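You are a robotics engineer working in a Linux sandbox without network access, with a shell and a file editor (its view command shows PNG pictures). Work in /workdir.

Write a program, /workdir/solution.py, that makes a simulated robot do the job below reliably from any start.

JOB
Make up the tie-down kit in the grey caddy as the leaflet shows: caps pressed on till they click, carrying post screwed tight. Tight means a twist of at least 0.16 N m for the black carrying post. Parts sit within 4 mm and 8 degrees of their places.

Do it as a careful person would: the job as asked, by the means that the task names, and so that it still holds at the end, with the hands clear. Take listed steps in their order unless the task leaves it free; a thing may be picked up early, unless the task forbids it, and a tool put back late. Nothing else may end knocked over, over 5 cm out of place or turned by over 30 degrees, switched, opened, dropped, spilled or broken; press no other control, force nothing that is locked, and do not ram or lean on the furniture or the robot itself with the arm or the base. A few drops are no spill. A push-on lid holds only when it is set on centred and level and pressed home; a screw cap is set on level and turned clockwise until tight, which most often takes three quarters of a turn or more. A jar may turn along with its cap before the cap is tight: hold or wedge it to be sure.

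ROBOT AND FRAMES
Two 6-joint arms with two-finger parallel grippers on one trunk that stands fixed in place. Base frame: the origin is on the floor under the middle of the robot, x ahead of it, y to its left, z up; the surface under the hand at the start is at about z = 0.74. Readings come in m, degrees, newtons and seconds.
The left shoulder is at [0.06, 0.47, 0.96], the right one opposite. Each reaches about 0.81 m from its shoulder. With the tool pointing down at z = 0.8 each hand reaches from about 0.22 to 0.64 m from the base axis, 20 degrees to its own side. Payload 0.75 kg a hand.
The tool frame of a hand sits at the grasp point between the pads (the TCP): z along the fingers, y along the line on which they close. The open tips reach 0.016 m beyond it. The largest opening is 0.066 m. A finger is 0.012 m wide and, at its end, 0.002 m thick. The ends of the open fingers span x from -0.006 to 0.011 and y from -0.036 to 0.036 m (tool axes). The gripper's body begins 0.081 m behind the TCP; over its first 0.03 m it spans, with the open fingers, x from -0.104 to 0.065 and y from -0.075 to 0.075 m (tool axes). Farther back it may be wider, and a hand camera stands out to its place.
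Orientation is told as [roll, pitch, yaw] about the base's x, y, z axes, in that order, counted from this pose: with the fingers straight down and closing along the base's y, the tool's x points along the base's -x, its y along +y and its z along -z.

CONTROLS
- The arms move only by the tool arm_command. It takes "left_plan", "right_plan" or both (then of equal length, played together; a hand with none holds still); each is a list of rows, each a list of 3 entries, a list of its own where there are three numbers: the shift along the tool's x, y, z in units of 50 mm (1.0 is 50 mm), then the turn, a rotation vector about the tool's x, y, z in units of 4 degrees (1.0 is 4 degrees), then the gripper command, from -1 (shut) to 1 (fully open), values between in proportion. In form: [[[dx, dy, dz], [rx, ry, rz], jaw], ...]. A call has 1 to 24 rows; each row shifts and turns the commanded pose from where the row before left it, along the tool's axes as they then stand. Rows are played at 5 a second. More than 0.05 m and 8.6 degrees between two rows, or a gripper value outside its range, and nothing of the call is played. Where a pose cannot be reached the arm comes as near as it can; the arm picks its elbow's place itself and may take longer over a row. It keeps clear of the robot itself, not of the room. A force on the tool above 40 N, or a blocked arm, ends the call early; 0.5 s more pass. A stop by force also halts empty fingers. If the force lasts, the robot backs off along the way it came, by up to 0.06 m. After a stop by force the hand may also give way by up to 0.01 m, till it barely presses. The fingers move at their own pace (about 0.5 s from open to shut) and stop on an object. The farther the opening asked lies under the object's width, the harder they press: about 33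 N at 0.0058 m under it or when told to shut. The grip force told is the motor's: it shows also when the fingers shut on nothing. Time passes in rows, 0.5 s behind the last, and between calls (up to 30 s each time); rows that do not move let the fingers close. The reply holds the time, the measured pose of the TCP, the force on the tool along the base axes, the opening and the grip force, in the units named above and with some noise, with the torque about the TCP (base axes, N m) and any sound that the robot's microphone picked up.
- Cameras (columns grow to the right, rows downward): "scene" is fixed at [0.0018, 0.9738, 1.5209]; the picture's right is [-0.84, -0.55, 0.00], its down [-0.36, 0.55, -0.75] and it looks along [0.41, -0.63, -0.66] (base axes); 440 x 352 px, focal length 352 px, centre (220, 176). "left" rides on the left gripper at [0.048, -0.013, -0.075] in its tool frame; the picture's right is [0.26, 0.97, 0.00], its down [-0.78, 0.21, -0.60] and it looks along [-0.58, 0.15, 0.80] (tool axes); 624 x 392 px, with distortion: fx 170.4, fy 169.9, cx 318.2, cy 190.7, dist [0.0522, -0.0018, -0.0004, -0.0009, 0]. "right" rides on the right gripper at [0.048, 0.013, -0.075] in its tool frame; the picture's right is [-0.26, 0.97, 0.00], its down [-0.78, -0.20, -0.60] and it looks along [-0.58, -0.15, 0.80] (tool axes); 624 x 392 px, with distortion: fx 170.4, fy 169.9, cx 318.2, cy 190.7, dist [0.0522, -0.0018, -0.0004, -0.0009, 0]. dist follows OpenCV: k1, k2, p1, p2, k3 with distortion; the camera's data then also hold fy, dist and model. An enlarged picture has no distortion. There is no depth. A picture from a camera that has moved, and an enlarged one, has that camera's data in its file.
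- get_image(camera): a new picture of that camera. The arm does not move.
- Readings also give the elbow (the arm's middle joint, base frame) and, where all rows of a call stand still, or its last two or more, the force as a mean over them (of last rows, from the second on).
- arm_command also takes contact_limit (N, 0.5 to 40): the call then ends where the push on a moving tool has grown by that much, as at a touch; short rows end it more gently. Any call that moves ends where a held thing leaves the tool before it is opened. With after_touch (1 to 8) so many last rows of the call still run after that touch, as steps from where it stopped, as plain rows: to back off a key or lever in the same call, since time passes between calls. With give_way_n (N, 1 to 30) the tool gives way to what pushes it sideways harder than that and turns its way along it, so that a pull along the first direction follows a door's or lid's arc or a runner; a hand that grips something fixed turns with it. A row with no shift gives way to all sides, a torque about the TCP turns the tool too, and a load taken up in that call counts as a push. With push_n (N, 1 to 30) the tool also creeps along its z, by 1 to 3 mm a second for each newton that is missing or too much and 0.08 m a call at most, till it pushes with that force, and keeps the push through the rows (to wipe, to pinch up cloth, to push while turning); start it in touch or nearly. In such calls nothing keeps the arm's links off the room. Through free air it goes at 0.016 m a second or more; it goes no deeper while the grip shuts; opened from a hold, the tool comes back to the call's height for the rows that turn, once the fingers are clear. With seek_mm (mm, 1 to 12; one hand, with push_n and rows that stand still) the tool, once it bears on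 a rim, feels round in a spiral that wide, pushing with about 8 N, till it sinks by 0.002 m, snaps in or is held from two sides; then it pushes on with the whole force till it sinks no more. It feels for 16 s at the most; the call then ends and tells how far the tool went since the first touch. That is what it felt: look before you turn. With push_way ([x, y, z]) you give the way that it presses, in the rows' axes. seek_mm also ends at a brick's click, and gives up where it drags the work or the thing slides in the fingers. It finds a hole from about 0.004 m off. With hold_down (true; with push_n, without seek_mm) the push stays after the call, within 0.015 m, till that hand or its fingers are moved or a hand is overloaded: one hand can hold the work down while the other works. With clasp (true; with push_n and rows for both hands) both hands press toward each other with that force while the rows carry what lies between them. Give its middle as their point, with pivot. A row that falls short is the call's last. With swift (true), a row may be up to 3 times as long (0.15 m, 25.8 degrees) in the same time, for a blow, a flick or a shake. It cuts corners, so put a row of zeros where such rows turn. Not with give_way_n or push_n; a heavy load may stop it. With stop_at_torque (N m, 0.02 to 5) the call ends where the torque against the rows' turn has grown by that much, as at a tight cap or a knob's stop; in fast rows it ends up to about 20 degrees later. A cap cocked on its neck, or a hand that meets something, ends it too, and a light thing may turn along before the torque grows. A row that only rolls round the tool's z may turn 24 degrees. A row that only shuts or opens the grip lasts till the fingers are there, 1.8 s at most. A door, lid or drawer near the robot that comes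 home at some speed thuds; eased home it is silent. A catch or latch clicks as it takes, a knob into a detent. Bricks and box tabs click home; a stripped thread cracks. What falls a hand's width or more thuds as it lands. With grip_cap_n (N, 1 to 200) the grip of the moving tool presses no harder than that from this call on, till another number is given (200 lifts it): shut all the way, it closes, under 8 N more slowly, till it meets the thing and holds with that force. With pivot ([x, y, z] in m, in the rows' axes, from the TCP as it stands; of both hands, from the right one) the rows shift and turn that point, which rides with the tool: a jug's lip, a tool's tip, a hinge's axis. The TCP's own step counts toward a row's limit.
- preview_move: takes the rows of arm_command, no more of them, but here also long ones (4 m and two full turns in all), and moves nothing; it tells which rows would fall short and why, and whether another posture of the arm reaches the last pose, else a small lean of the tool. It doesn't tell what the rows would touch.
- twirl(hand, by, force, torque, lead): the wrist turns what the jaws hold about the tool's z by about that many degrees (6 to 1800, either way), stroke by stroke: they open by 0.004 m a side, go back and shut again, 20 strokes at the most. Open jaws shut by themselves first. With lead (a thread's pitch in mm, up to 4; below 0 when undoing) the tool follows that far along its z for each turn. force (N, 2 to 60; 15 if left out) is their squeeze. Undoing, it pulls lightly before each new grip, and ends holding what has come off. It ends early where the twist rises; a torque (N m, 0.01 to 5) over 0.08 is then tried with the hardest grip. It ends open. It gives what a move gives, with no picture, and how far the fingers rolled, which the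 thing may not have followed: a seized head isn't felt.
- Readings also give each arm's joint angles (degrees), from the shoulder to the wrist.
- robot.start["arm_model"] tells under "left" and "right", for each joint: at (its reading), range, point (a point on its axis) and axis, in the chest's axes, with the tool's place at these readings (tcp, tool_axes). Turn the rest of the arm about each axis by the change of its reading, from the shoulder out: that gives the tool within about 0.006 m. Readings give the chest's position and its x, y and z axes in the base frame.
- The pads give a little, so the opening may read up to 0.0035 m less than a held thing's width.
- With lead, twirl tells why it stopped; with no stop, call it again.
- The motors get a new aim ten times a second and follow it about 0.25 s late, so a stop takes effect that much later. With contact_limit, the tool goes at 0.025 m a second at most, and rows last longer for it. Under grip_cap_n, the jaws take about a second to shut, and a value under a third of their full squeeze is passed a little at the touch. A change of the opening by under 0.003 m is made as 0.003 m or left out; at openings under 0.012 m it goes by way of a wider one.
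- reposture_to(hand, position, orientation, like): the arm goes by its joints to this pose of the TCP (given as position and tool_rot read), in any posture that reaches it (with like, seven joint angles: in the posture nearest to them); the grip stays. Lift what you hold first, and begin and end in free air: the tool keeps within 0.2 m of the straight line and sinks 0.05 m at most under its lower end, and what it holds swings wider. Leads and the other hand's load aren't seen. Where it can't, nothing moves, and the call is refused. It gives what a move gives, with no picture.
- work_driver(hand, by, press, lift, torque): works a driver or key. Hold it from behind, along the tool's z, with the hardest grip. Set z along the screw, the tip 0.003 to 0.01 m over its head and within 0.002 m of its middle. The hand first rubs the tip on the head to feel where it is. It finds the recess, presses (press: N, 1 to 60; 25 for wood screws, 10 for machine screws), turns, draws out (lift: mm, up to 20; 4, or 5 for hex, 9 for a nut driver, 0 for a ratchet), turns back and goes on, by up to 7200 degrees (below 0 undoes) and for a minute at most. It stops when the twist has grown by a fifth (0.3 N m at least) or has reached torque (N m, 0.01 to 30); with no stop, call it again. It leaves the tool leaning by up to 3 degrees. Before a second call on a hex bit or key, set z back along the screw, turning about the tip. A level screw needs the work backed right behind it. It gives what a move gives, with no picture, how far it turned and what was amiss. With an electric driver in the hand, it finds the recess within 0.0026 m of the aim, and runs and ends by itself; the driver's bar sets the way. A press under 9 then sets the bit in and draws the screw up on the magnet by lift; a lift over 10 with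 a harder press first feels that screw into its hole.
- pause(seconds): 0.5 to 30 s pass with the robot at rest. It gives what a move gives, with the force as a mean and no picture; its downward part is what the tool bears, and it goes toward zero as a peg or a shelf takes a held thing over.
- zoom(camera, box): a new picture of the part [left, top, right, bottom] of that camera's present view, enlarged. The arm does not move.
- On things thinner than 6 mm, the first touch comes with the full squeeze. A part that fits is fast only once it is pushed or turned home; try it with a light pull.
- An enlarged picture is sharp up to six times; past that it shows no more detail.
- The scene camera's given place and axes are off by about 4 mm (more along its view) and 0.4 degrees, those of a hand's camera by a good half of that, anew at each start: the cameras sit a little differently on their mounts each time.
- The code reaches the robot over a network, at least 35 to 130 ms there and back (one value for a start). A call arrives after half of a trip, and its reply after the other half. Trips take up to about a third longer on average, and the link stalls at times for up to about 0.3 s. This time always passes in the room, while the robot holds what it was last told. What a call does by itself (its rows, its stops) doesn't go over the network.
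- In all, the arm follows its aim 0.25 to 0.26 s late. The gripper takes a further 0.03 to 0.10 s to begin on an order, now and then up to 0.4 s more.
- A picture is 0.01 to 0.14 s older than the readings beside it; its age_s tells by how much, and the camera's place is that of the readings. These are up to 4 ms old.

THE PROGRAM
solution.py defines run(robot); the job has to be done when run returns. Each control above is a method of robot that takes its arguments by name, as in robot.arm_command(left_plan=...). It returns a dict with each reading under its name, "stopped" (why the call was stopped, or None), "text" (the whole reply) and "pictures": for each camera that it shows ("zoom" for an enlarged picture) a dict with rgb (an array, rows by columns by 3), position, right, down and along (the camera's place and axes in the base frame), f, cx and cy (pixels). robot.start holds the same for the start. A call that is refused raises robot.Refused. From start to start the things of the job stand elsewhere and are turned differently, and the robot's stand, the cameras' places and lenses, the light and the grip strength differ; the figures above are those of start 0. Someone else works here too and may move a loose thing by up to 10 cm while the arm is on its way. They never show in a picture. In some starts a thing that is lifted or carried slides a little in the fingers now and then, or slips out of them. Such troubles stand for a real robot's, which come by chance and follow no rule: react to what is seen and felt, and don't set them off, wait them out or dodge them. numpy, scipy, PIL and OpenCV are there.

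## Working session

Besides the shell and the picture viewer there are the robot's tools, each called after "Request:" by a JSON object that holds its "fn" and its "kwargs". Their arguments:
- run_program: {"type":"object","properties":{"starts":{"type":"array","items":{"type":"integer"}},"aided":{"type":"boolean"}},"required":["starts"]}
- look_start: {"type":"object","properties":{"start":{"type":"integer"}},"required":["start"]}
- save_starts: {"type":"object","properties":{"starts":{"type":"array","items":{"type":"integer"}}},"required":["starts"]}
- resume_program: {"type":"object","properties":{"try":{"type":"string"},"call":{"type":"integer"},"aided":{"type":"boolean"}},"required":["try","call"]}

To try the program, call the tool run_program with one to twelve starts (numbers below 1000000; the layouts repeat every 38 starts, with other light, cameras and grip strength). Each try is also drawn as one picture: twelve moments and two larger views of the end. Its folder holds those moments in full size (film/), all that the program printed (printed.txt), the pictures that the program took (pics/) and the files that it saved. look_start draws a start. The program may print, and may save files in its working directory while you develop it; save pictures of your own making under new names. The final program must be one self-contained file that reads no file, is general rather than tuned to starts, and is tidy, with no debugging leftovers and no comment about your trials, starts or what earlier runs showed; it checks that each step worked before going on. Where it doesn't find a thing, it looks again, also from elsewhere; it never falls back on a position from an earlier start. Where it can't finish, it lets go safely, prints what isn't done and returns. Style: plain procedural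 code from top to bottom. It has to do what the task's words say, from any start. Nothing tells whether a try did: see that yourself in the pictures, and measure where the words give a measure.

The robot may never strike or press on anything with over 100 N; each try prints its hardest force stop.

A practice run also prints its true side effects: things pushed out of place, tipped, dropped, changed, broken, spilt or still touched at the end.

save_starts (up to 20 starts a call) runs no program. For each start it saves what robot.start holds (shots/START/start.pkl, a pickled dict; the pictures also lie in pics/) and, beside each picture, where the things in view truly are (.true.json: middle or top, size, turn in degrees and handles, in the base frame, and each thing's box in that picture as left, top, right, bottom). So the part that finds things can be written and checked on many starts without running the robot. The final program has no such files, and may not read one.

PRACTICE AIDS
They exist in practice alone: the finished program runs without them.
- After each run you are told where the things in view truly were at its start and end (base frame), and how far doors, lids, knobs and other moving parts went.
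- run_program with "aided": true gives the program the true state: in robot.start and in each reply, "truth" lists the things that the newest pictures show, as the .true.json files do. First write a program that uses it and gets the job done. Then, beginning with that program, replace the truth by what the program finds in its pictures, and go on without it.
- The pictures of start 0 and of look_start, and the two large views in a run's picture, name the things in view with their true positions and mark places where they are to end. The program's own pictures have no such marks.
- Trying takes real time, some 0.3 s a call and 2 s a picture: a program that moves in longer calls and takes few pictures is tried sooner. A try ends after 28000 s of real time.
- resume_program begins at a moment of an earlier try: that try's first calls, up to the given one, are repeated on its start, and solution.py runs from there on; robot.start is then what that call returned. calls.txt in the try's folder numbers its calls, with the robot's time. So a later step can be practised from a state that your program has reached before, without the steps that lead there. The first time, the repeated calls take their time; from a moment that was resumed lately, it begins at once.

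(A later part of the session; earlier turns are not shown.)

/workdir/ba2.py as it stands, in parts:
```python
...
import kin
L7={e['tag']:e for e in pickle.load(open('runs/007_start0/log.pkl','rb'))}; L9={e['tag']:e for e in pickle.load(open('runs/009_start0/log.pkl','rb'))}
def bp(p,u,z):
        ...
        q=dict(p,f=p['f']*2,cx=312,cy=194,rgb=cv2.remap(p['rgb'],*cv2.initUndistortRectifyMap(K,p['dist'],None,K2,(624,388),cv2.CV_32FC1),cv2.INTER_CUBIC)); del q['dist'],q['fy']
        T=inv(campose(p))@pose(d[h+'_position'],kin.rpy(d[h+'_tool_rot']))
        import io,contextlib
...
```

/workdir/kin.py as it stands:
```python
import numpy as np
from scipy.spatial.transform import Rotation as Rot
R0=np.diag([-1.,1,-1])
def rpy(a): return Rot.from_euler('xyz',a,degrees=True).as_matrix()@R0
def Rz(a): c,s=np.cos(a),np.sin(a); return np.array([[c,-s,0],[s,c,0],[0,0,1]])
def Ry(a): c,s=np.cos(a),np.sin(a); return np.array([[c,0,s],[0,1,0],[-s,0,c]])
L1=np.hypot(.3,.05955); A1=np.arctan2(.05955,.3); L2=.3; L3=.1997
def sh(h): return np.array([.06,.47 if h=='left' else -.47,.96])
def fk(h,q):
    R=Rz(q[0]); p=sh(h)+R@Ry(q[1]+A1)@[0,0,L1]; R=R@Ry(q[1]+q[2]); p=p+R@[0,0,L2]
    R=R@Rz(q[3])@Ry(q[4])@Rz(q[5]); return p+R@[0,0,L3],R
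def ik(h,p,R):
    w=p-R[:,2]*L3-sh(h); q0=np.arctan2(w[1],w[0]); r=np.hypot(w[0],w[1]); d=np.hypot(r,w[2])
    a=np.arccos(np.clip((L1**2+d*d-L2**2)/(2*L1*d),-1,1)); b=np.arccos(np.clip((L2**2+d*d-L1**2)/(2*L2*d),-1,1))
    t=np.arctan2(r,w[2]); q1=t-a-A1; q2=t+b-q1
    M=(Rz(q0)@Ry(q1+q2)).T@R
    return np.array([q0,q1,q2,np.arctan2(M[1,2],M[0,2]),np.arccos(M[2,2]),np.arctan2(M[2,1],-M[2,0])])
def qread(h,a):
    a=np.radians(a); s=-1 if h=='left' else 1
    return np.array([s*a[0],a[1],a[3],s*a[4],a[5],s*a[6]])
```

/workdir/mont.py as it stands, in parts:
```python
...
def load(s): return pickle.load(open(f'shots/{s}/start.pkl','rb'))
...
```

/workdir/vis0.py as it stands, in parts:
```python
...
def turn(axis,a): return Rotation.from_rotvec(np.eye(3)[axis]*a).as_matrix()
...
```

View /workdir/v/a.png

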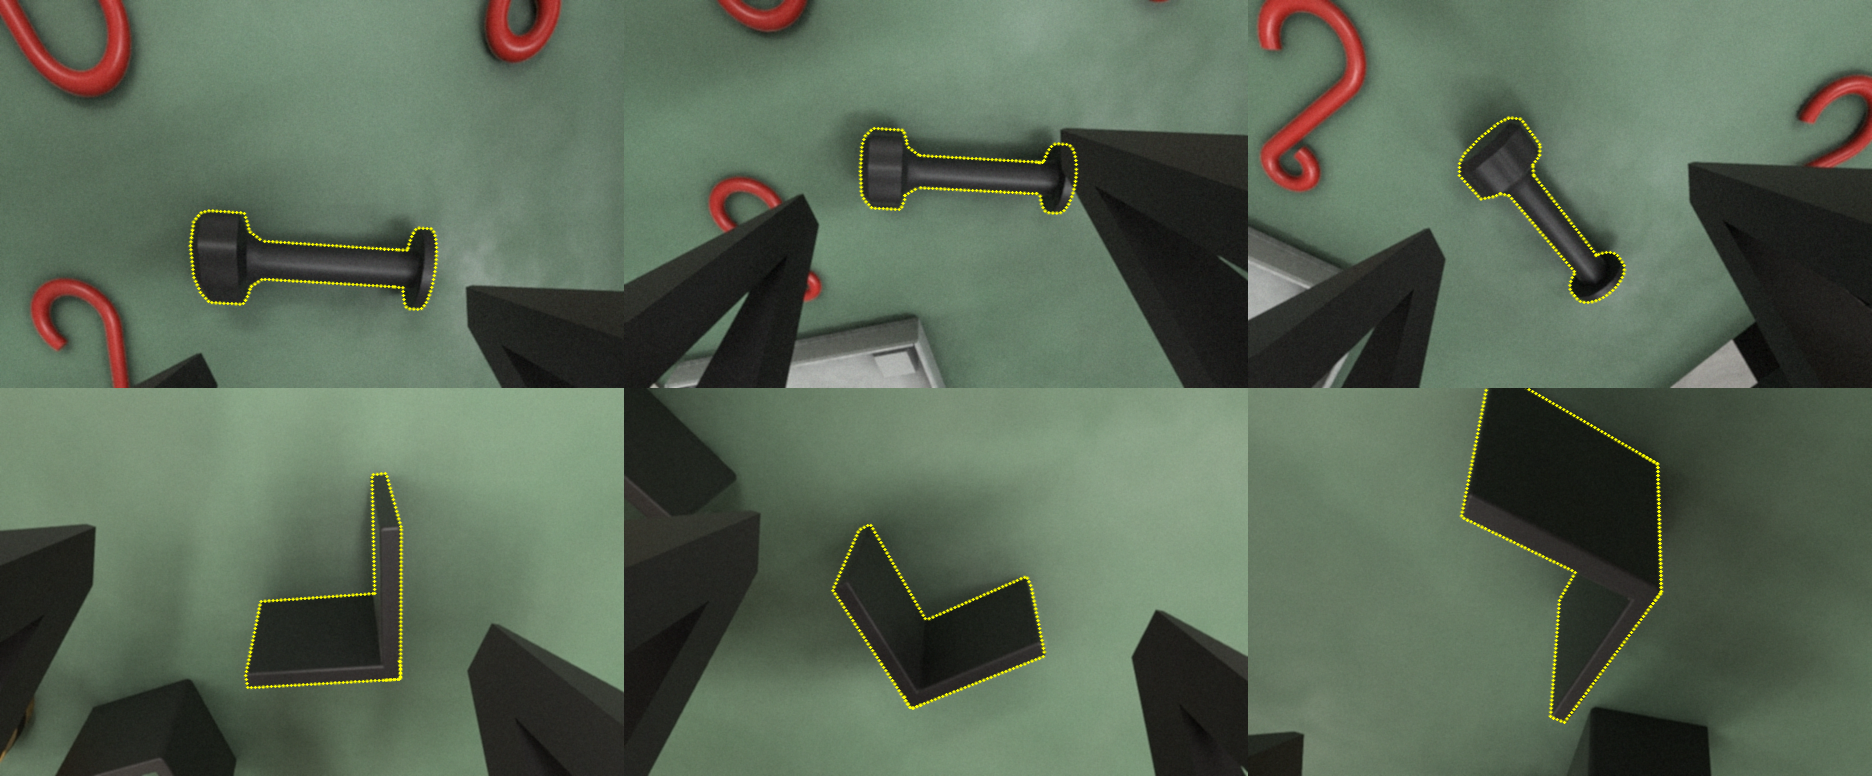

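```bash
cd /workdir; cat > src/10_geom.py <<'E'
"""Make up the tie-down kit in the grey caddy, in the order of the leaflet.

Lengths are metres and angles radians; a pose is a 4 x 4 matrix. The hand
cameras are matched against edge models of the caddy and of the parts. That
corrects the arms' readings, and it shows where a held part is over its seat.
"""
import cv2
import numpy as np
from scipy.spatial.transform import Rotation

MM = 0.001
DEG = np.pi / 180
TABLE = 0.74
HANDS = ("left", "right")
SIDE = {"left": 1, "right": -1}
inv = np.linalg.inv
norm = np.linalg.norm


# ---------------------------------------------------------------- poses

def shift(x, y, z):
    T = np.eye(4)
    T[:3, 3] = x, y, z
    return T


def spin(axis, angle):
    """A turn about the x (0), y (1) or z (2) axis; an array of angles gives an array of poses."""
    T = np.tile(np.eye(4), np.shape(angle) + (1, 1))
    i, j = (axis + 1) % 3, (axis + 2) % 3
    T[..., i, i] = T[..., j, j] = np.cos(angle)
    T[..., j, i] = np.sin(angle)
    T[..., i, j] = -np.sin(angle)
    return T


def flat(x, y, z, yaw):
    return shift(x, y, z) @ spin(2, yaw)


def raised(T, height):
    return shift(0, 0, height) @ T


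def nudge(d):
    """The pose of a shift and a rotation vector."""
    T = shift(*d[:3])
    T[:3, :3] = cv2.Rodrigues(np.array(d[3:], float))[0]
    return T


def offset(A, B):
    """The shift and the rotation vector that lead from pose A to pose B, in A's axes."""
    D = inv(A) @ B
    return np.r_[D[:3, 3], Rotation.from_matrix(D[:3, :3]).as_rotvec()]


def adjoint(T):
    """Carries a small motion given in the frame T over into the frame that T is given in."""
    A = np.zeros((6, 6))
    A[:3, :3] = A[3:, 3:] = T[:3, :3]
    A[:3, 3:] = np.cross(T[:3, 3], T[:3, :3].T).T
    return A


def apply(T, points):
    return points @ T[:3, :3].T + T[:3, 3]


def apart(A, B):
    return norm(A[:2, 3] - B[:2, 3])


def wrap(angle):
    return (angle + np.pi) % (2 * np.pi) - np.pi


def spread(mm, degrees):
    """Six standard deviations, of a shift and of a turn."""
    return np.r_[np.ones(3) * mm * MM, np.ones(3) * degrees * DEG]


DOWN = spin(1, np.pi)

E
cat > src/20_models.py <<'E'
# ---------------------------------------------------------------- shapes (drawn in mm)

def ring(x, y, z, r, n=32, phase=0.0):
    a = np.arange(n) * 2 * np.pi / n + phase
    return np.stack([x + r * np.cos(a), y + r * np.sin(a), np.full(n, z)], 1) * MM


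def rect(x, y, z, half_x, half_y):
    return np.array([[x + i * half_x, y + j * half_y, z] for i, j in ((-1, -1), (1, -1), (1, 1), (-1, 1))]) * MM


def prism(top, foot=0.0):
    return np.vstack([top, top * [1, 1, 0] + [0, 0, foot * MM]])


def lathe(profile, n=40, phase=0.0):
    return np.vstack([ring(0, 0, z, r, n, phase) for z, r in profile])


def marks(loops, step):
    """Points and directions along closed loops; the model's own tone lies to the left of them."""
    points, ways = [], []
    for loop in loops:
        for a, b in zip(loop, np.roll(loop, -1, 0)):
            n = max(1, round(norm(b - a) / (step * MM)))
            points += [a + (b - a) * (i + 0.5) / n for i in range(n)]
            ways += [(b - a) / norm(b - a)] * n
    return np.array(points), np.array(ways)


def hook_solids():
    """A wire that runs round the small eye, along the bar and round the big loop."""
    eye = np.linspace(343 * DEG, np.pi / 2 - BAR_ANGLE, 14)
    loop = np.linspace(-np.pi / 2 - BAR_ANGLE, 117 * DEG, 16)
    around = np.arange(12) * np.pi / 6
    cuts = []
    for x, r, angles, sign in ((-34, 10, eye, 1), (25.5, 18, loop, -1)):
        for a in angles:
            reach = r + sign * 3.9 * np.cos(around)
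            cuts.append(np.stack([x + reach * np.cos(a), reach * np.sin(a), 4 + 3.9 * np.sin(around)], 1) * MM)
    return [np.vstack(pair) for pair in zip(cuts, cuts[1:])]


def finger_solids(gap):
    """Both fingers in the tool frame: first the two tips, then their roots."""
    cuts = [(15.5, -1, 9, 0, 1.2), (-27, -15.8, 17.8, 4, 19.4), (-42, -22, 27, 5, 27), (-68, -17, 24, 5, 27)]
    return [np.array([(x, side * (gap / MM / 2 + y), z) for z, x0, x1, y0, y1 in piece
                      for x in (x0, x1) for y in (y0, y1)]) * MM
            for piece in (cuts[:2], cuts[1:]) for side in (-1, 1)]


BAR_ANGLE = np.arcsin(28 / 59.5)
FLOOR = 6
CORNERS = ((1, 1), (-1, 1), (-1, -1), (1, -1))
RIBS = (-78, -26, 26, 78)
POST_LENGTH = 102
CADDY_TOPS = ([rect(136 * i, 76 * j, 20.5, 12.6, 12.6) for i, j in CORNERS]
              + [rect(x, -47, 20, 10.6, 1.2) for x in RIBS]
              + [ring(x, 0, 67.2, 3.7, 12) for x in (-95, 95)]
              + [ring(x - 33.9, 62, 26, 4.6, 12) for x in (-54, 54)]
              + [ring(x + 25.5, 62, 25.4, 12.4, 24) for x in (-54, 54)]
              + [ring(0, 0, 10, 17.8), ring(0, 0, 22.4, 3, 8)])
CADDY_WALLS = [rect(158 * i, 0, 23.4, 2, 100) for i in (-1, 1)] + [rect(0, 98 * j, 23.4, 160, 2) for j in (-1, 1)]
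COIL = [lathe([(0, 26.6), (0.5, 27), (24.3, 27), (24.8, 26.6)])]
SOLIDS = {
    "caddy": [prism(top) for top in CADDY_TOPS + CADDY_WALLS + [rect(0, 0, FLOOR, 160, 100)]],
    "buckle": [prism(rect(0, 0, 14, 17, 23))],
    "hook": hook_solids(),
    "blue": COIL,
    "yellow": COIL,
    "cap": [lathe([(0, 15), (14.5, 15)])],
    "guard": [prism(rect(0, 19, 45, 21, 2)), prism(rect(19, 0, 45, 2, 21))],
    "post": [lathe([(0, 17.6), (5.2, 17.6)]), lathe([(5, 8.2), (75, 8)], 20), lathe([(75, 8), (81.5, 12.3)], 20),
             lathe([(81, 15), (83, 19.8), (98, 19.8), (POST_LENGTH, 15.8)], 8, np.pi / 8)],
}
MARKS = {
    "caddy": marks(CADDY_TOPS + [rect(0, 0, 23.4, 160.2, 100.2), rect(0, 0, 23.4, 155.9, 95.9)[::-1]], 3.5),
    "buckle": marks([rect(x, 0, 13.6, 1.7, 22.8) for x in (-15, 15)], 2),
}

E
cat > src/30_vision.py <<'E'
# ---------------------------------------------------------------- fitting a shape to a picture

def pixels(pic, X):
    """Where points given in the camera's frame show in the picture."""
    return X[..., :2] / np.maximum(X[..., 2:], 0.002) * pic["f"] + [pic["cx"] - 0.5, pic["cy"] - 0.5]


def sample(image, u):
    """The image's values at an array of places."""
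    places = u.reshape(-1, u.shape[-2], 2).astype(np.float32)
    values = cv2.remap(image, places[..., 0], places[..., 1], cv2.INTER_LINEAR, borderMode=cv2.BORDER_REPLICATE)
    return values.reshape(u.shape[:-1] + image.shape[2:])


def tone(kind, rgb):
    """A number for each colour that is higher on a thing of this kind than around it, by about 1."""
    r, g, b = np.moveaxis(np.log(rgb + 12), -1, 0)
    if kind in ("caddy", "buckle"):
        return (r + g + b) * 2.0
    if kind in ("hook", "cap"):
        return (r - g) * 2.5
    if kind == "blue":
        return (b - r) * 3.0
    if kind == "yellow":
        return (r - b) * 2.0
    return -g * 2.5


def paint(pic, mask, solids, T):
    """Adds the shadow that solids at the pose T (camera frame) throw in the picture to a mask."""
    for solid in solids:
        X = apply(T, solid)
        if X[:, 2].max() > 0.01:
            hull = cv2.convexHull(np.clip(pixels(pic, X), -8000, 8000).astype(np.float32))
            cv2.fillConvexPoly(mask, np.round(hull * 8).astype(np.int32), 1, shift=3)
    return mask


def grown(mask, by):
    return cv2.dilate(mask, cv2.getStructuringElement(cv2.MORPH_ELLIPSE, (2 * by + 1, 2 * by + 1)))


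def outline(pic, solids, T, step):
    """Points on the outline of the solids as the camera sees them, and their outward normals."""
    points, normals, hulls = [], [], []
    for solid in solids:
        X = apply(T, solid)
        u = pixels(pic, X)
        a = cv2.convexHull(u.astype(np.float32), returnPoints=False)[:, 0]
        b = np.roll(a, -1)
        length = norm(u[b] - u[a], axis=1) + 1e-9
        n = (u[b] - u[a])[:, ::-1] * [1, -1] / length[:, None]
        hulls.append((n, (n * u[a]).sum(1)))
        run = np.r_[0, np.cumsum(length)]
        at = np.arange(step / 2, min(run[-1], 4000), step)
        e = np.searchsorted(run, at) - 1
        t = (at - run[e]) / length[e]
        t = t * X[a[e], 2] / (t * X[a[e], 2] + (1 - t) * X[b[e], 2])
        points.append(solid[a[e]] + (solid[b[e]] - solid[a[e]]) * t[:, None])
        normals.append(n[e])
    points, normals = np.vstack(points), np.vstack(normals)
    beside = pixels(pic, apply(T, points)) + 1.5 * normals
    free = np.all([(beside @ n.T - c).max(1) > 0 for n, c in hulls], 0)
    return points[free], normals[free]


def edges(pic, shape, T, cover):
    """The edge points of a shape that are in plain view: model points, pixels and normals."""
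    if isinstance(shape, tuple):
        points, ways = shape
        u = pixels(pic, apply(T, points))
        n = (pixels(pic, apply(T, points + ways * 1e-4)) - u)[:, ::-1] * [-1, 1]
        n /= norm(n, axis=1)[:, None] + 1e-12
    else:
        points, n = outline(pic, shape, T, 3.0)
        u = pixels(pic, apply(T, points))
    rows, columns = cover.shape
    ok = (u > 3).all(1) & (u < [columns - 4, rows - 4]).all(1) & (apply(T, points)[:, 2] > 0.02)
    ok[ok] = cover[tuple(np.round(u[ok, ::-1]).astype(int).T)] == 0
    return points[ok], u[ok], n[ok]


def edge_peaks(pic, kind, u, n, reach):
    """Along each normal, the offsets that were tried and how much each looks like this kind's edge."""
    s = np.arange(-reach - 2, reach + 2.01, 0.5)
    colour = sample(pic["smooth"], u[:, None] + n[:, None] * s[:, None])
    slope = norm(colour[:, 2:] - colour[:, :-2], axis=2)
    before, here, after = slope[:, 2:-4], slope[:, 3:-3], slope[:, 4:-2]
    level = tone(kind, colour)
    contrast = np.clip(level[:, 1:-7] - level[:, 7:-1], 0, 1)
    peak = (here >= before) & (here > after) & (contrast > 0.2)
    between = 0.25 * (after - before) / np.maximum(2 * here - before - after, 1e-6)
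    return s[4:-4] + np.clip(between, -0.25, 0.25), contrast * peak * np.minimum(here / 12, 1)


def fit(pic, kind, T, cover, sigma, reaches=(6, 4, 2.5, 2), frame=np.eye(4), shape=None):
    """Refines a pose (camera frame) on the picture's edges.

    sigma says how far the pose may stray, along and about the axes of frame (model frame).
    Returns the pose, the share of the visible edge that was found, and the information matrix.
    """
    shape = shape or MARKS.get(kind) or SOLIDS[kind]
    start, bias = T, 0.0
    prior = np.zeros((7, 7))
    prior[:6, :6] = adjoint(inv(frame)) / sigma[:, None]
    prior[6, 6] = 1 / 0.3
    for reach in reaches:
        points, u, n = edges(pic, shape, T, cover)
        if len(points) < 15:
            return T, 0.0, np.zeros((6, 6))
        s, strength = edge_peaks(pic, kind, u, n, reach)
        pull = 0.3 * min(1, np.sqrt(150 / len(points))) * 2 / max(reach, 2) / 0.3
        for width in reach * np.array([0.7, 0.5, 0.35, 0.3]):
            X = apply(T, points)
            miss = s - ((pixels(pic, X) - u) * n).sum(1)[:, None] - bias
            share = strength * np.exp(-0.5 * (miss / width) ** 2)
            weight = share.sum(1) / (share.sum(1) + 0.25) * strength.max(1)
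            error = (share * miss).sum(1) / (share.sum(1) + 1e-9)
            g = np.c_[n, -(n * X[:, :2]).sum(1) / X[:, 2]] * (pic["f"] / X[:, 2:]) @ T[:3, :3]
            J = np.c_[g, np.cross(points, g), np.ones(len(g))]
            info = J.T @ (J * (weight * pull ** 2)[:, None])
            strayed = np.r_[offset(start, T), bias]
            d = np.linalg.solve(info + prior.T @ prior, J.T @ (error * weight) * pull ** 2 - prior.T @ prior @ strayed)
            T, bias = T @ nudge(d[:6]), bias + d[6]
    found = np.minimum(1, 2 * (strength * (np.abs(miss) < 1)).max(1)).mean()
    return T, found, info[:6, :6]


def scan(pic, kind, poses, cover, reach, shape=None):
    """Slides each pose's edges over the picture; returns the best pose, turned about the camera to its place."""
    shape = shape or MARKS.get(kind) or SOLIDS[kind]
    level = cv2.GaussianBlur(tone(kind, pic["smooth"]), (0, 0), 1.5)
    slopes = np.dstack(np.gradient(level)[::-1]) * (cover == 0)[..., None]
    slopes = cv2.copyMakeBorder(slopes.astype(np.float32), 1, 1, 1, 1, cv2.BORDER_CONSTANT)
    steps = np.arange(-reach, reach + 0.1, 1.5)
    moves = np.stack(np.meshgrid(steps, steps), -1).reshape(-1, 2)
    best, best_score = poses[0], -np.inf
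    for T in poses:
        points, u, n = edges(pic, shape, T, cover)
        if len(u) < 15:
            continue
        u, n = u[::len(u) // 200 + 1], n[::len(u) // 200 + 1]
        scores = np.clip(-(sample(slopes, u + 1 + moves[:, None]) * n).sum(2), -0.1, 0.15).sum(1) / (len(u) + 10)
        if scores.max() > best_score:
            best_score = scores.max()
            here, there = rays(pic, u.mean(0)), rays(pic, u.mean(0) + moves[scores.argmax()])
            best = nudge(np.r_[0, 0, 0, np.cross(here, there) / norm(here) / norm(there)]) @ T
    return best


def rays(pic, u):
    """The lines of sight through pixels, in the camera's frame."""
    xy = (u + 0.5 - [pic["cx"], pic["cy"]]) / pic["f"]
    return np.concatenate([xy, np.ones(xy.shape[:-1] + (1,))], -1)

E
cat > dev.py <<'E'
import glob,pickle,os
for _f in sorted(glob.glob('/workdir/src/*.py')): exec(compile(open(_f).read(),_f,'exec'))
np.set_printoptions(precision=2,suppress=True,linewidth=200)
def campose(p):
    R=np.stack([p['right'],p['down'],p['along']],1); u,_,v=np.linalg.svd(R); T=shift(*p['position']); T[:3,:3]=u@v; return T
def toolpose(r,h):
    T=shift(*r[h+'_position']); T[:3,:3]=Rotation.from_euler('xyz',r[h+'_tool_rot'],degrees=True).as_matrix()@DOWN[:3,:3]; return T
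def undist(p,z=1.3):
    if 'dist' in p:
        K=np.array([[p['f'],0,p['cx']-.5],[0,p['fy'],p['cy']-.5],[0,0,1]]); K2=np.array([[p['f']*z,0,311.5],[0,p['f']*z,190*z-.5],[0,0,1]])
        p=dict(p,f=p['f']*z,cx=312,cy=190*z,rgb=cv2.remap(p['rgb'],*cv2.initUndistortRectifyMap(K,p['dist'],None,K2,(624,388),cv2.CV_32FC1),cv2.INTER_CUBIC)); del p['dist'],p['fy']
    p['smooth']=cv2.GaussianBlur(p['rgb'].astype(np.float32),(0,0),.7); return p
def draw(p,us,cols=((0,255,255),(0,0,255),(255,0,0),(0,255,0)),sc=1,txt=None):
    im=cv2.resize(p['rgb'][...,::-1],None,fx=sc,fy=sc,interpolation=cv2.INTER_CUBIC)
    for u,c in zip(us,list(cols)*20):
        for q in u:
            if np.abs(q).max()<5000: cv2.circle(im,tuple(np.round(((q+.5)*sc-.5)*8).astype(int)),5 if sc<1.5 else 8,c,-1,cv2.LINE_AA,3)
    if txt: cv2.putText(im,txt,(3,14),0,.45,(0,0,0),3); cv2.putText(im,txt,(3,14),0,.45,(0,255,255),1)
    return im
def tile(ims,cols=3,out='/workdir/v/a.png',sc=1):
    h=max(i.shape[0] for i in ims); w=max(i.shape[1] for i in ims); M=np.zeros(((len(ims)+cols-1)//cols*h,cols*w,3),np.uint8)
    for k,i in enumerate(ims): M[k//cols*h:k//cols*h+i.shape[0],k%cols*w:k%cols*w+i.shape[1]]=i
    cv2.imwrite(out,cv2.resize(M,None,fx=sc,fy=sc,interpolation=cv2.INTER_AREA))
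E
cat > an_err.py <<'E'
from dev import *
import time
OUT={}
for run,Ws in (('009_start27',[flat(.412,.098,.74,-89*DEG)]),('009_start0',[flat(.529,.272,.74,-91*DEG)])):
    L=pickle.load(open(f'runs/{run}/log.pkl','rb')); ims=[]; OUT[run]=[]
    for e in L:
        if not e['tag'].lstrip('z').startswith(('left','right')): continue
        h=e['h']; p=undist(e['p']); C=campose(p); tool=toolpose(e['r'],h)
        cover=grown(paint(p,np.zeros(p['rgb'].shape[:2],np.uint8),finger_solids(.066),inv(C)@tool),8)
        t0=time.time(); W=Ws[0]
        T=scan(p,'caddy',[inv(C@spin(2,a*DEG))@W for a in np.arange(-5,5.1,1)],cover,27)
        T,sc,info=fit(p,'caddy',T,cover,spread(20,5),(8,6,6,4,2.5,2,2))
        Ct=W@inv(T); OUT[run].append((h,e['tag'],e['r'],C,T,sc,info,W))
        d=offset(C,Ct); 
        if run=='009_start27' or sc<.5: print(e['tag'],'%.2f'%sc,(Ct[:3,3]-C[:3,3])*1000,C[:3,:3]@d[3:]/DEG,'sd',np.sqrt(np.diag(inv(info+np.eye(6))))[:3]*1000,'%.2fs'%(time.time()-t0))
        ims.append(draw(p,[edges(p,MARKS['caddy'],T,cover)[1]],[(0,0,255)],txt=e['tag']+' %.2f'%sc))
tile(ims[2:14:2]+ims[-3:])
pickle.dump(OUT,open('err.pkl','wb'))
E
python3 an_err.py
```

```text
left0 0.82 [ 3.06  1.89 -0.67] [ 0.16  0.08 -3.95] sd [0.2  0.13 0.27] 0.14s
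zleft0 0.86 [1.58 1.06 0.71] [ 0.31 -0.3  -3.99] sd [0.14 0.09 0.2 ] 0.14s
left1 0.90 [ 3.67 -0.41  0.14] [ 0.24 -0.23 -4.01] sd [0.32 0.21 0.57] 0.14s
left2 0.79 [ 2.77  0.06 -1.01] [-0.12 -2.4  -3.38] sd [0.25 0.14 0.24] 0.12s
left3 0.77 [ 1.51 -1.04  1.74] [ 1.15 -1.48 -3.91] sd [0.35 0.14 0.47] 0.13s
left4 0.82 [ 1.43  4.52 -0.4 ] [ 0.98 -0.35 -3.86] sd [0.49 0.2  0.47] 0.16s
left5 0.85 [ 3.02  3.27 -0.48] [ 0.25  0.37 -4.  ] sd [0.2  0.23 0.5 ] 0.16s
zleft5 0.76 [ 3.16  5.39 -0.78] [-0.34  0.37 -4.  ] sd [0.19 0.23 0.54] 0.14s
left6 0.89 [ 1.73 -1.53 -0.48] [-0.37 -1.12 -3.79] sd [0.23 0.25 0.54] 0.13s
left7 0.88 [ 1.52  3.47 -0.88] [-0.34  0.26 -3.96] sd [0.2  0.12 0.2 ] 0.17s
left8 0.81 [-0.19  3.84  0.27] [ 1.17  0.25 -3.83] sd [0.23 0.23 0.3 ] 0.14s
left9 0.85 [ 4.37  2.68 -2.63] [ 0.31 -1.27 -3.82] sd [0.34 0.23 0.37] 0.14s
left10 0.81 [ 3.1   0.01 -1.01] [ 0.41 -1.94 -3.53] sd [0.38 0.19 0.51] 0.12s
zleft10 0.88 [ 3.84 -0.61  0.48] [ 0.67 -1.81 -3.61] sd [0.24 0.12 0.33] 0.13s
left11 0.89 [ 2.04  3.52 -0.65] [ 0.37 -0.05 -4.01] sd [0.2  0.12 0.21] 0.15s
left12 0.83 [ 2.24  4.85 -0.01] [ 1.57 -0.69 -3.73] sd [0.65 0.51 0.66] 0.14s
left13 0.79 [ 4.58  0.29 -0.8 ] [-0.18 -1.95 -3.4 ] sd [0.3  0.15 0.23] 0.14s
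left14 0.87 [ 2.99 -0.3  -1.01] [-0.14 -1.43 -3.83] sd [0.28 0.15 0.33] 0.14s
left15 0.73 [ 3.8   1.32 -1.43] [-0.16 -0.5  -3.99] sd [0.18 0.17 0.25] 0.13s
zleft15 0.77 [ 3.51  0.17 -0.54] [ 0.04 -0.53 -3.98] sd [0.14 0.14 0.39] 0.13s
left16 0.81 [ 4.02 -0.12 -0.37] [ 0.44 -0.45 -3.99] sd [0.14 0.17 0.3 ] 0.13s
left17 0.82 [ 3.57  4.92 -0.91] [ 1.42 -1.35 -3.68] sd [0.64 0.38 0.62] 0.17s
left18 0.77 [ 4.14 -0.38 -1.72] [-0.49 -1.23 -3.9 ] sd [0.23 0.17 0.35] 0.14s
left19 0.86 [ 3.36  1.1  -0.32] [ 0.21 -0.18 -3.85] sd [0.19 0.17 0.41] 0.13s
left20 0.75 [-2.24  1.57 -0.02] [ 0.76  1.01 -3.72] sd [0.21 0.32 0.43] 0.14s
zleft20 0.86 [-3.07  2.54  0.48] [ 0.68  0.92 -3.84] sd [0.13 0.22 0.29] 0.13s
left21 0.85 [ 1.65  3.63 -0.14] [-0.12  0.13 -3.94] sd [0.22 0.14 0.23] 0.13s
right0 0.84 [ 1.18  1.18 -1.31] [ 0.58  2.73 -3.37] sd [0.3  0.36 0.41] 0.13s
zright0 0.93 [-0.09  2.03 -1.34] [ 0.52  2.51 -3.51] sd [0.26 0.3  0.4 ] 0.15s
right1 0.78 [ 2.36  3.24 -0.59] [ 0.59  1.78 -4.21] sd [0.23 0.59 0.45] 0.14s
right2 0.76 [ 2.04  2.71 -1.01] [ 0.32  1.92 -3.46] sd [0.34 0.26 0.33] 0.13s
right3 0.82 [-0.61  2.81  0.77] [ 0.8   2.37 -3.81] sd [1.13 1.15 1.26] 0.14s
right4 0.91 [1.34 2.22 0.2 ] [ 0.48  1.66 -3.7 ] sd [0.38 0.21 0.61] 0.13s
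right5 0.91 [ 0.92  2.63 -1.75] [ 0.31  1.44 -3.69] sd [0.2  0.33 0.87] 0.14s
zright5 0.92 [ 1.91  1.98 -0.29] [ 0.31  1.66 -3.63] sd [0.14 0.23 0.61] 0.15s
right6 0.87 [-3.18  0.29 -1.45] [ 0.21  1.15 -3.82] sd [0.36 0.23 0.58] 0.17s
right7 0.94 [-0.87  2.48 -0.05] [ 0.33  1.54 -3.78] sd [0.38 0.44 0.96] 0.13s
right8 0.86 [1.44 1.33 0.14] [ 0.53  1.88 -3.33] sd [0.2  0.15 0.41] 0.15s
right9 0.71 [ 1.32  1.81 -0.36] [ 0.62  2.42 -4.  ] sd [0.17 0.41 0.47] 0.15s
```

```bash
cd /workdir; cat > an_err2.py <<'E'
from dev import *
import kin
from scipy.optimize import least_squares
OUT=pickle.load(open('err.pkl','rb'))
for run,D in OUT.items():
    for a,b in zip(D,D[1:]):
        if b[1]=='z'+a[1] and run.endswith('27'):
            X=np.array([0,0,.12]); P=apply(inv(a[4]),X); print(b[1],(apply(b[4],P)-X)*1000,offset(a[4],b[4])[3:]/DEG, offset(a[3],b[3])*1000)
    for h in HANDS:
        E=[d for d in D if d[0]==h and d[5]>.6]; W=E[0][7]
        def F(q):
            p,R=kin.fk(h,q); T=shift(*p); T[:3,:3]=R; return T
        Q=[kin.qread(h,d[2][h+'_joint angles']) for d in E]
        for name,use in (('tool only',np.r_[0:9]),('+joints',np.r_[0:13]),('+sag',np.r_[0:17]),('+base',np.r_[0:20])):
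            def f(y,raw=False):
                x=np.zeros(20); x[use]=y; r=[]
                for d,q in zip(E,Q):
                    dq=np.r_[0,x[9:13],0]; T=F(q); w=T[:3,3]-.2*T[:3,2]-kin.sh(h); rr=np.hypot(*w[:2])
                    dq[1]+=x[13]*(rr-.45)*5; dq[2]+=x[14]*np.sin(q[1]+q[2]); dq[4]+=x[15]*np.sin(q[1]+q[2]+q[4])*3; dq[3]+=x[16]*q[3]
                    C=nudge(np.r_[0,0,x[17:20],0])@F(q+dq)@inv(T)@d[3]@nudge(x[:6]); e=offset(C,W@flat(x[6],x[7],0,x[8])@inv(d[4]))
                    e[:3]+=np.cross(e[3:],[0,0,.12]); r.append(np.r_[e[:3]*1000,e[3:]/DEG])
                if raw: return np.array(r)
                return np.r_[(np.array(r)*[1,1,1,3,3,3]).ravel(),y*10]
            s=least_squares(f,np.zeros(len(use)),loss='soft_l1'); r=f(s.x,True)
            print(run,h,len(E),name,r.std(0),'\n     cam',s.x[:3]*1000,s.x[3:6]/DEG,'caddy',s.x[6:8]*1000,s.x[8:]/DEG)
E
python3 an_err2.py
```

```text
zleft0 [ 1.07 -0.72  1.31] [-0.38 -0.12  0.05] [-0.    0.    0.   -0.03 -0.03  0.  ]
zleft5 [-0.86  0.55  0.38] [ 0.03  0.59 -0.  ] [-0.   -0.    0.   -0.06  0.04 -0.  ]
zleft10 [-0.41 -1.06  0.2 ] [ 0.11 -0.27  0.08] [-0.    0.    0.   -0.05 -0.    0.05]
zleft15 [ 0.25 -1.02 -0.  ] [-0.04 -0.2  -0.01] [ 0.    0.   -0.   -0.   -0.04 -0.08]
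zleft20 [-0.81 -0.5   0.29] [-0.09  0.08  0.12] [-0.06 -0.05 -0.06  0.03  0.   -0.  ]
zright0 [-1.11  0.08  0.15] [-0.21  0.07  0.13] [-0.    0.    0.   -0.05  0.01 -0.  ]
zright5 [ 0.61 -1.12  0.62] [ 0.22 -0.02 -0.06] [ 0.09  0.03  0.02 -0.03 -0.   -0.  ]
009_start27 left 27 tool only [0.58 0.79 0.61 0.2  0.22 0.19] 
     cam [ 2.91 -0.32  0.09] [ 0.32 -1.96  3.19] caddy [ 0.22 -0.51] [0.28]
009_start27 left 27 +joints [0.56 0.61 0.46 0.15 0.17 0.15] 
     cam [3.16 0.16 0.1 ] [ 0.41 -2.04  3.01] caddy [0.16 0.46] [ 0.32 -0.08  0.18  0.19 -0.37]
009_start27 left 27 +sag [0.55 0.6  0.46 0.16 0.16 0.14] 
     cam [3.09 0.2  0.15] [ 0.4  -2.04  3.03] caddy [0.56 0.74] [ 0.3   0.03  0.34  0.18 -0.3  -0.02 -0.36  0.03 -0.04]
009_start27 left 27 +base [0.53 0.57 0.45 0.16 0.15 0.15] 
     cam [ 3.05 -0.19  0.55] [ 0.37 -1.99  3.02] caddy [-0.75  2.87] [ 0.32  0.07  0.13  0.27 -0.4  -0.05 -0.08  0.05 -0.09  0.12 -0.08  0.12]
009_start27 right 12 tool only [1.77 0.75 0.41 0.31 0.57 0.29] 
     cam [ 2.69 -0.59  0.33] [ 1.13 -1.69  3.14] caddy [-1.12 -3.5 ] [0.48]
009_start27 right 12 +joints [0.43 0.36 0.35 0.1  0.09 0.1 ] 
     cam [3.69 0.3  0.25] [ 0.01 -1.58  2.03] caddy [-4.24 -6.99] [ 0.76  0.34 -0.3   1.47  0.67]
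009_start27 right 12 +sag [0.42 0.35 0.34 0.1  0.09 0.1 ] 
     cam [3.7  0.42 0.08] [-0.02 -1.57  2.03] caddy [-4.19 -7.09] [ 0.77  0.36 -0.36  1.47  0.68 -0.02  0.08 -0.03 -0.09]
009_start27 right 12 +base [0.38 0.26 0.33 0.1  0.07 0.09] 
     cam [3.66 0.7  0.46] [ 0.16 -1.53  2.1 ] caddy [  2.04 -16.33] [ 0.75  0.97 -0.41  1.55  0.52 -0.06  0.22 -0.05 -0.41  0.18  0.4  -0.57]
009_start0 left 24 tool only [1.19 1.61 1.25 1.   0.68 0.42] 
     cam [ 4.71 -1.43  2.47] [-0.54 -1.9   1.87] caddy [0.99 1.1 ] [0.22]
009_start0 left 24 +joints [0.44 1.06 0.96 0.45 0.13 0.21] 
     cam [4.39 0.03 1.74] [ 0.13 -2.25  3.07] caddy [ 5.52 -1.51] [-0.29 -0.08  0.41 -1.41 -0.41]
009_start0 left 24 +sag [0.42 1.01 0.96 0.46 0.14 0.22] 
     cam [4.37 0.06 1.77] [ 0.16 -2.25  3.07] caddy [ 5.72 -1.15] [-0.3  -0.02  0.56 -1.41 -0.38 -0.01 -0.29  0.01  0.1 ]
009_start0 left 24 +base [0.43 0.99 0.95 0.45 0.14 0.22] 
     cam [4.28 1.13 0.67] [ 0.23 -2.21  3.07] caddy [ 4.46 -2.96] [-0.29 -0.06  0.62 -1.41 -0.2   0.04 -0.42 -0.08  0.21 -0.15 -0.07 -0.1 ]
009_start0 right 7 tool only [1.51 1.43 0.92 0.34 0.55 0.44] 
     cam [ 4.77  1.91 10.78] [ 1.71 -1.31 -0.9 ] caddy [-10.07  -1.71] [-0.87]
009_start0 right 7 +joints [1.1  0.86 0.91 0.28 0.24 0.16] 
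     cam [ 1.68 -0.81  7.12] [ 0.29 -0.18 -0.47] caddy [-1.01 -8.57] [-0.47 -0.44  0.63 -0.12  1.67]
009_start0 right 7 +sag [0.91 0.9  0.77 0.28 0.26 0.15] 
     cam [ 1.22 -2.67  7.64] [ 0.68 -0.48 -0.51] caddy [-0.37 -7.71] [-0.64 -0.75  1.95 -0.08  1.03  0.24 -1.34  0.37  0.94]
009_start0 right 7 +base [1.   0.9  0.74 0.27 0.25 0.13] 
     cam [ 1.3  -2.69  7.81] [ 0.52 -0.65 -0.57] caddy [-12.39   6.03] [-0.73 -1.72  2.08 -0.23  1.03  0.27 -1.48  0.4   0.99 -0.25 -0.72  0.79]
```

```bash
cd /workdir; ls; wc -l src/*.py *.py; cat src/10_geom.py src/20_models.py
```

```text
G.json
an_err.py
an_err2.py
ba.pkl
ba2.py
ba_caddy.py
ba_parts.py
dev.py
dump.py
e7
e8
e9
err.pkl
exlib.py
kin.py
lay.py
mont.py
pics
runs
shots
solution.py
src
start0
tile.py
v
vis0.py
   85 src/10_geom.py
   80 src/20_models.py
  155 src/30_vision.py
   18 an_err.py
   25 an_err2.py
   45 ba2.py
   87 ba_caddy.py
  100 ba_parts.py
   23 dev.py
    3 dump.py
   36 exlib.py
   20 kin.py
   23 lay.py
   10 mont.py
   76 solution.py
   16 tile.py
   51 vis0.py
  853 total
"""Make up the tie-down kit in the grey caddy, in the order of the leaflet.

Lengths are metres and angles radians; a pose is a 4 x 4 matrix. The hand
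cameras are matched against edge models of the caddy and of the parts. That
corrects the arms' readings, and it shows where a held part is over its seat.
"""
import cv2
import numpy as np
from scipy.spatial.transform import Rotation

MM = 0.001
DEG = np.pi / 180
TABLE = 0.74
HANDS = ("left", "right")
SIDE = {"left": 1, "right": -1}
inv = np.linalg.inv
norm = np.linalg.norm


# ---------------------------------------------------------------- poses

def shift(x, y, z):
    T = np.eye(4)
    T[:3, 3] = x, y, z
    return T


def spin(axis, angle):
    """A turn about the x (0), y (1) or z (2) axis; an array of angles gives an array of poses."""
    T = np.tile(np.eye(4), np.shape(angle) + (1, 1))
    i, j = (axis + 1) % 3, (axis + 2) % 3
    T[..., i, i] = T[..., j, j] = np.cos(angle)
    T[..., j, i] = np.sin(angle)
    T[..., i, j] = -np.sin(angle)
    return T


def flat(x, y, z, yaw):
    return shift(x, y, z) @ spin(2, yaw)


def raised(T, height):
    return shift(0, 0, height) @ T


def nudge(d):
    """The pose of a shift and a rotation vector."""
    T = shift(*d[:3])
    T[:3, :3] = cv2.Rodrigues(np.array(d[3:], float))[0]
    return T


def offset(A, B):
    """The shift and the rotation vector that lead from pose A to pose B, in A's axes."""
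    D = inv(A) @ B
    return np.r_[D[:3, 3], Rotation.from_matrix(D[:3, :3]).as_rotvec()]


def adjoint(T):
    """Carries a small motion given in the frame T over into the frame that T is given in."""
    A = np.zeros((6, 6))
    A[:3, :3] = A[3:, 3:] = T[:3, :3]
    A[:3, 3:] = np.cross(T[:3, 3], T[:3, :3].T).T
    return A


def apply(T, points):
    return points @ T[:3, :3].T + T[:3, 3]


def apart(A, B):
    return norm(A[:2, 3] - B[:2, 3])


def wrap(angle):
    return (angle + np.pi) % (2 * np.pi) - np.pi


def spread(mm, degrees):
    """Six standard deviations, of a shift and of a turn."""
    return np.r_[np.ones(3) * mm * MM, np.ones(3) * degrees * DEG]


DOWN = spin(1, np.pi)

# ---------------------------------------------------------------- shapes (drawn in mm)

def ring(x, y, z, r, n=32, phase=0.0):
    a = np.arange(n) * 2 * np.pi / n + phase
    return np.stack([x + r * np.cos(a), y + r * np.sin(a), np.full(n, z)], 1) * MM


def rect(x, y, z, half_x, half_y):
    return np.array([[x + i * half_x, y + j * half_y, z] for i, j in ((-1, -1), (1, -1), (1, 1), (-1, 1))]) * MM


def prism(top, foot=0.0):
    return np.vstack([top, top * [1, 1, 0] + [0, 0, foot * MM]])


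def lathe(profile, n=40, phase=0.0):
    return np.vstack([ring(0, 0, z, r, n, phase) for z, r in profile])


def marks(loops, step):
    """Points and directions along closed loops; the model's own tone lies to the left of them."""
    points, ways = [], []
    for loop in loops:
        for a, b in zip(loop, np.roll(loop, -1, 0)):
            n = max(1, round(norm(b - a) / (step * MM)))
            points += [a + (b - a) * (i + 0.5) / n for i in range(n)]
            ways += [(b - a) / norm(b - a)] * n
    return np.array(points), np.array(ways)


def hook_solids():
    """A wire that runs round the small eye, along the bar and round the big loop."""
    eye = np.linspace(343 * DEG, np.pi / 2 - BAR_ANGLE, 14)
    loop = np.linspace(-np.pi / 2 - BAR_ANGLE, 117 * DEG, 16)
    around = np.arange(12) * np.pi / 6
    cuts = []
    for x, r, angles, sign in ((-34, 10, eye, 1), (25.5, 18, loop, -1)):
        for a in angles:
            reach = r + sign * 3.9 * np.cos(around)
            cuts.append(np.stack([x + reach * np.cos(a), reach * np.sin(a), 4 + 3.9 * np.sin(around)], 1) * MM)
    return [np.vstack(pair) for pair in zip(cuts, cuts[1:])]


def finger_solids(gap):
    """Both fingers in the tool frame: first the two tips, then their roots."""
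    cuts = [(15.5, -1, 9, 0, 1.2), (-27, -15.8, 17.8, 4, 19.4), (-42, -22, 27, 5, 27), (-68, -17, 24, 5, 27)]
    return [np.array([(x, side * (gap / MM / 2 + y), z) for z, x0, x1, y0, y1 in piece
                      for x in (x0, x1) for y in (y0, y1)]) * MM
            for piece in (cuts[:2], cuts[1:]) for side in (-1, 1)]


BAR_ANGLE = np.arcsin(28 / 59.5)
FLOOR = 6
CORNERS = ((1, 1), (-1, 1), (-1, -1), (1, -1))
RIBS = (-78, -26, 26, 78)
POST_LENGTH = 102
CADDY_TOPS = ([rect(136 * i, 76 * j, 20.5, 12.6, 12.6) for i, j in CORNERS]
              + [rect(x, -47, 20, 10.6, 1.2) for x in RIBS]
              + [ring(x, 0, 67.2, 3.7, 12) for x in (-95, 95)]
              + [ring(x - 33.9, 62, 26, 4.6, 12) for x in (-54, 54)]
              + [ring(x + 25.5, 62, 25.4, 12.4, 24) for x in (-54, 54)]
              + [ring(0, 0, 10, 17.8), ring(0, 0, 22.4, 3, 8)])
CADDY_WALLS = [rect(158 * i, 0, 23.4, 2, 100) for i in (-1, 1)] + [rect(0, 98 * j, 23.4, 160, 2) for j in (-1, 1)]
COIL = [lathe([(0, 26.6), (0.5, 27), (24.3, 27), (24.8, 26.6)])]
SOLIDS = {
    "caddy": [prism(top) for top in CADDY_TOPS + CADDY_WALLS + [rect(0, 0, FLOOR, 160, 100)]],
    "buckle": [prism(rect(0, 0, 14, 17, 23))],
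    "hook": hook_solids(),
    "blue": COIL,
    "yellow": COIL,
    "cap": [lathe([(0, 15), (14.5, 15)])],
    "guard": [prism(rect(0, 19, 45, 21, 2)), prism(rect(19, 0, 45, 2, 21))],
    "post": [lathe([(0, 17.6), (5.2, 17.6)]), lathe([(5, 8.2), (75, 8)], 20), lathe([(75, 8), (81.5, 12.3)], 20),
             lathe([(81, 15), (83, 19.8), (98, 19.8), (POST_LENGTH, 15.8)], 8, np.pi / 8)],
}
MARKS = {
    "caddy": marks(CADDY_TOPS + [rect(0, 0, 23.4, 160.2, 100.2), rect(0, 0, 23.4, 155.9, 95.9)[::-1]], 3.5),
    "buckle": marks([rect(x, 0, 13.6, 1.7, 22.8) for x in (-15, 15)], 2),
}
```

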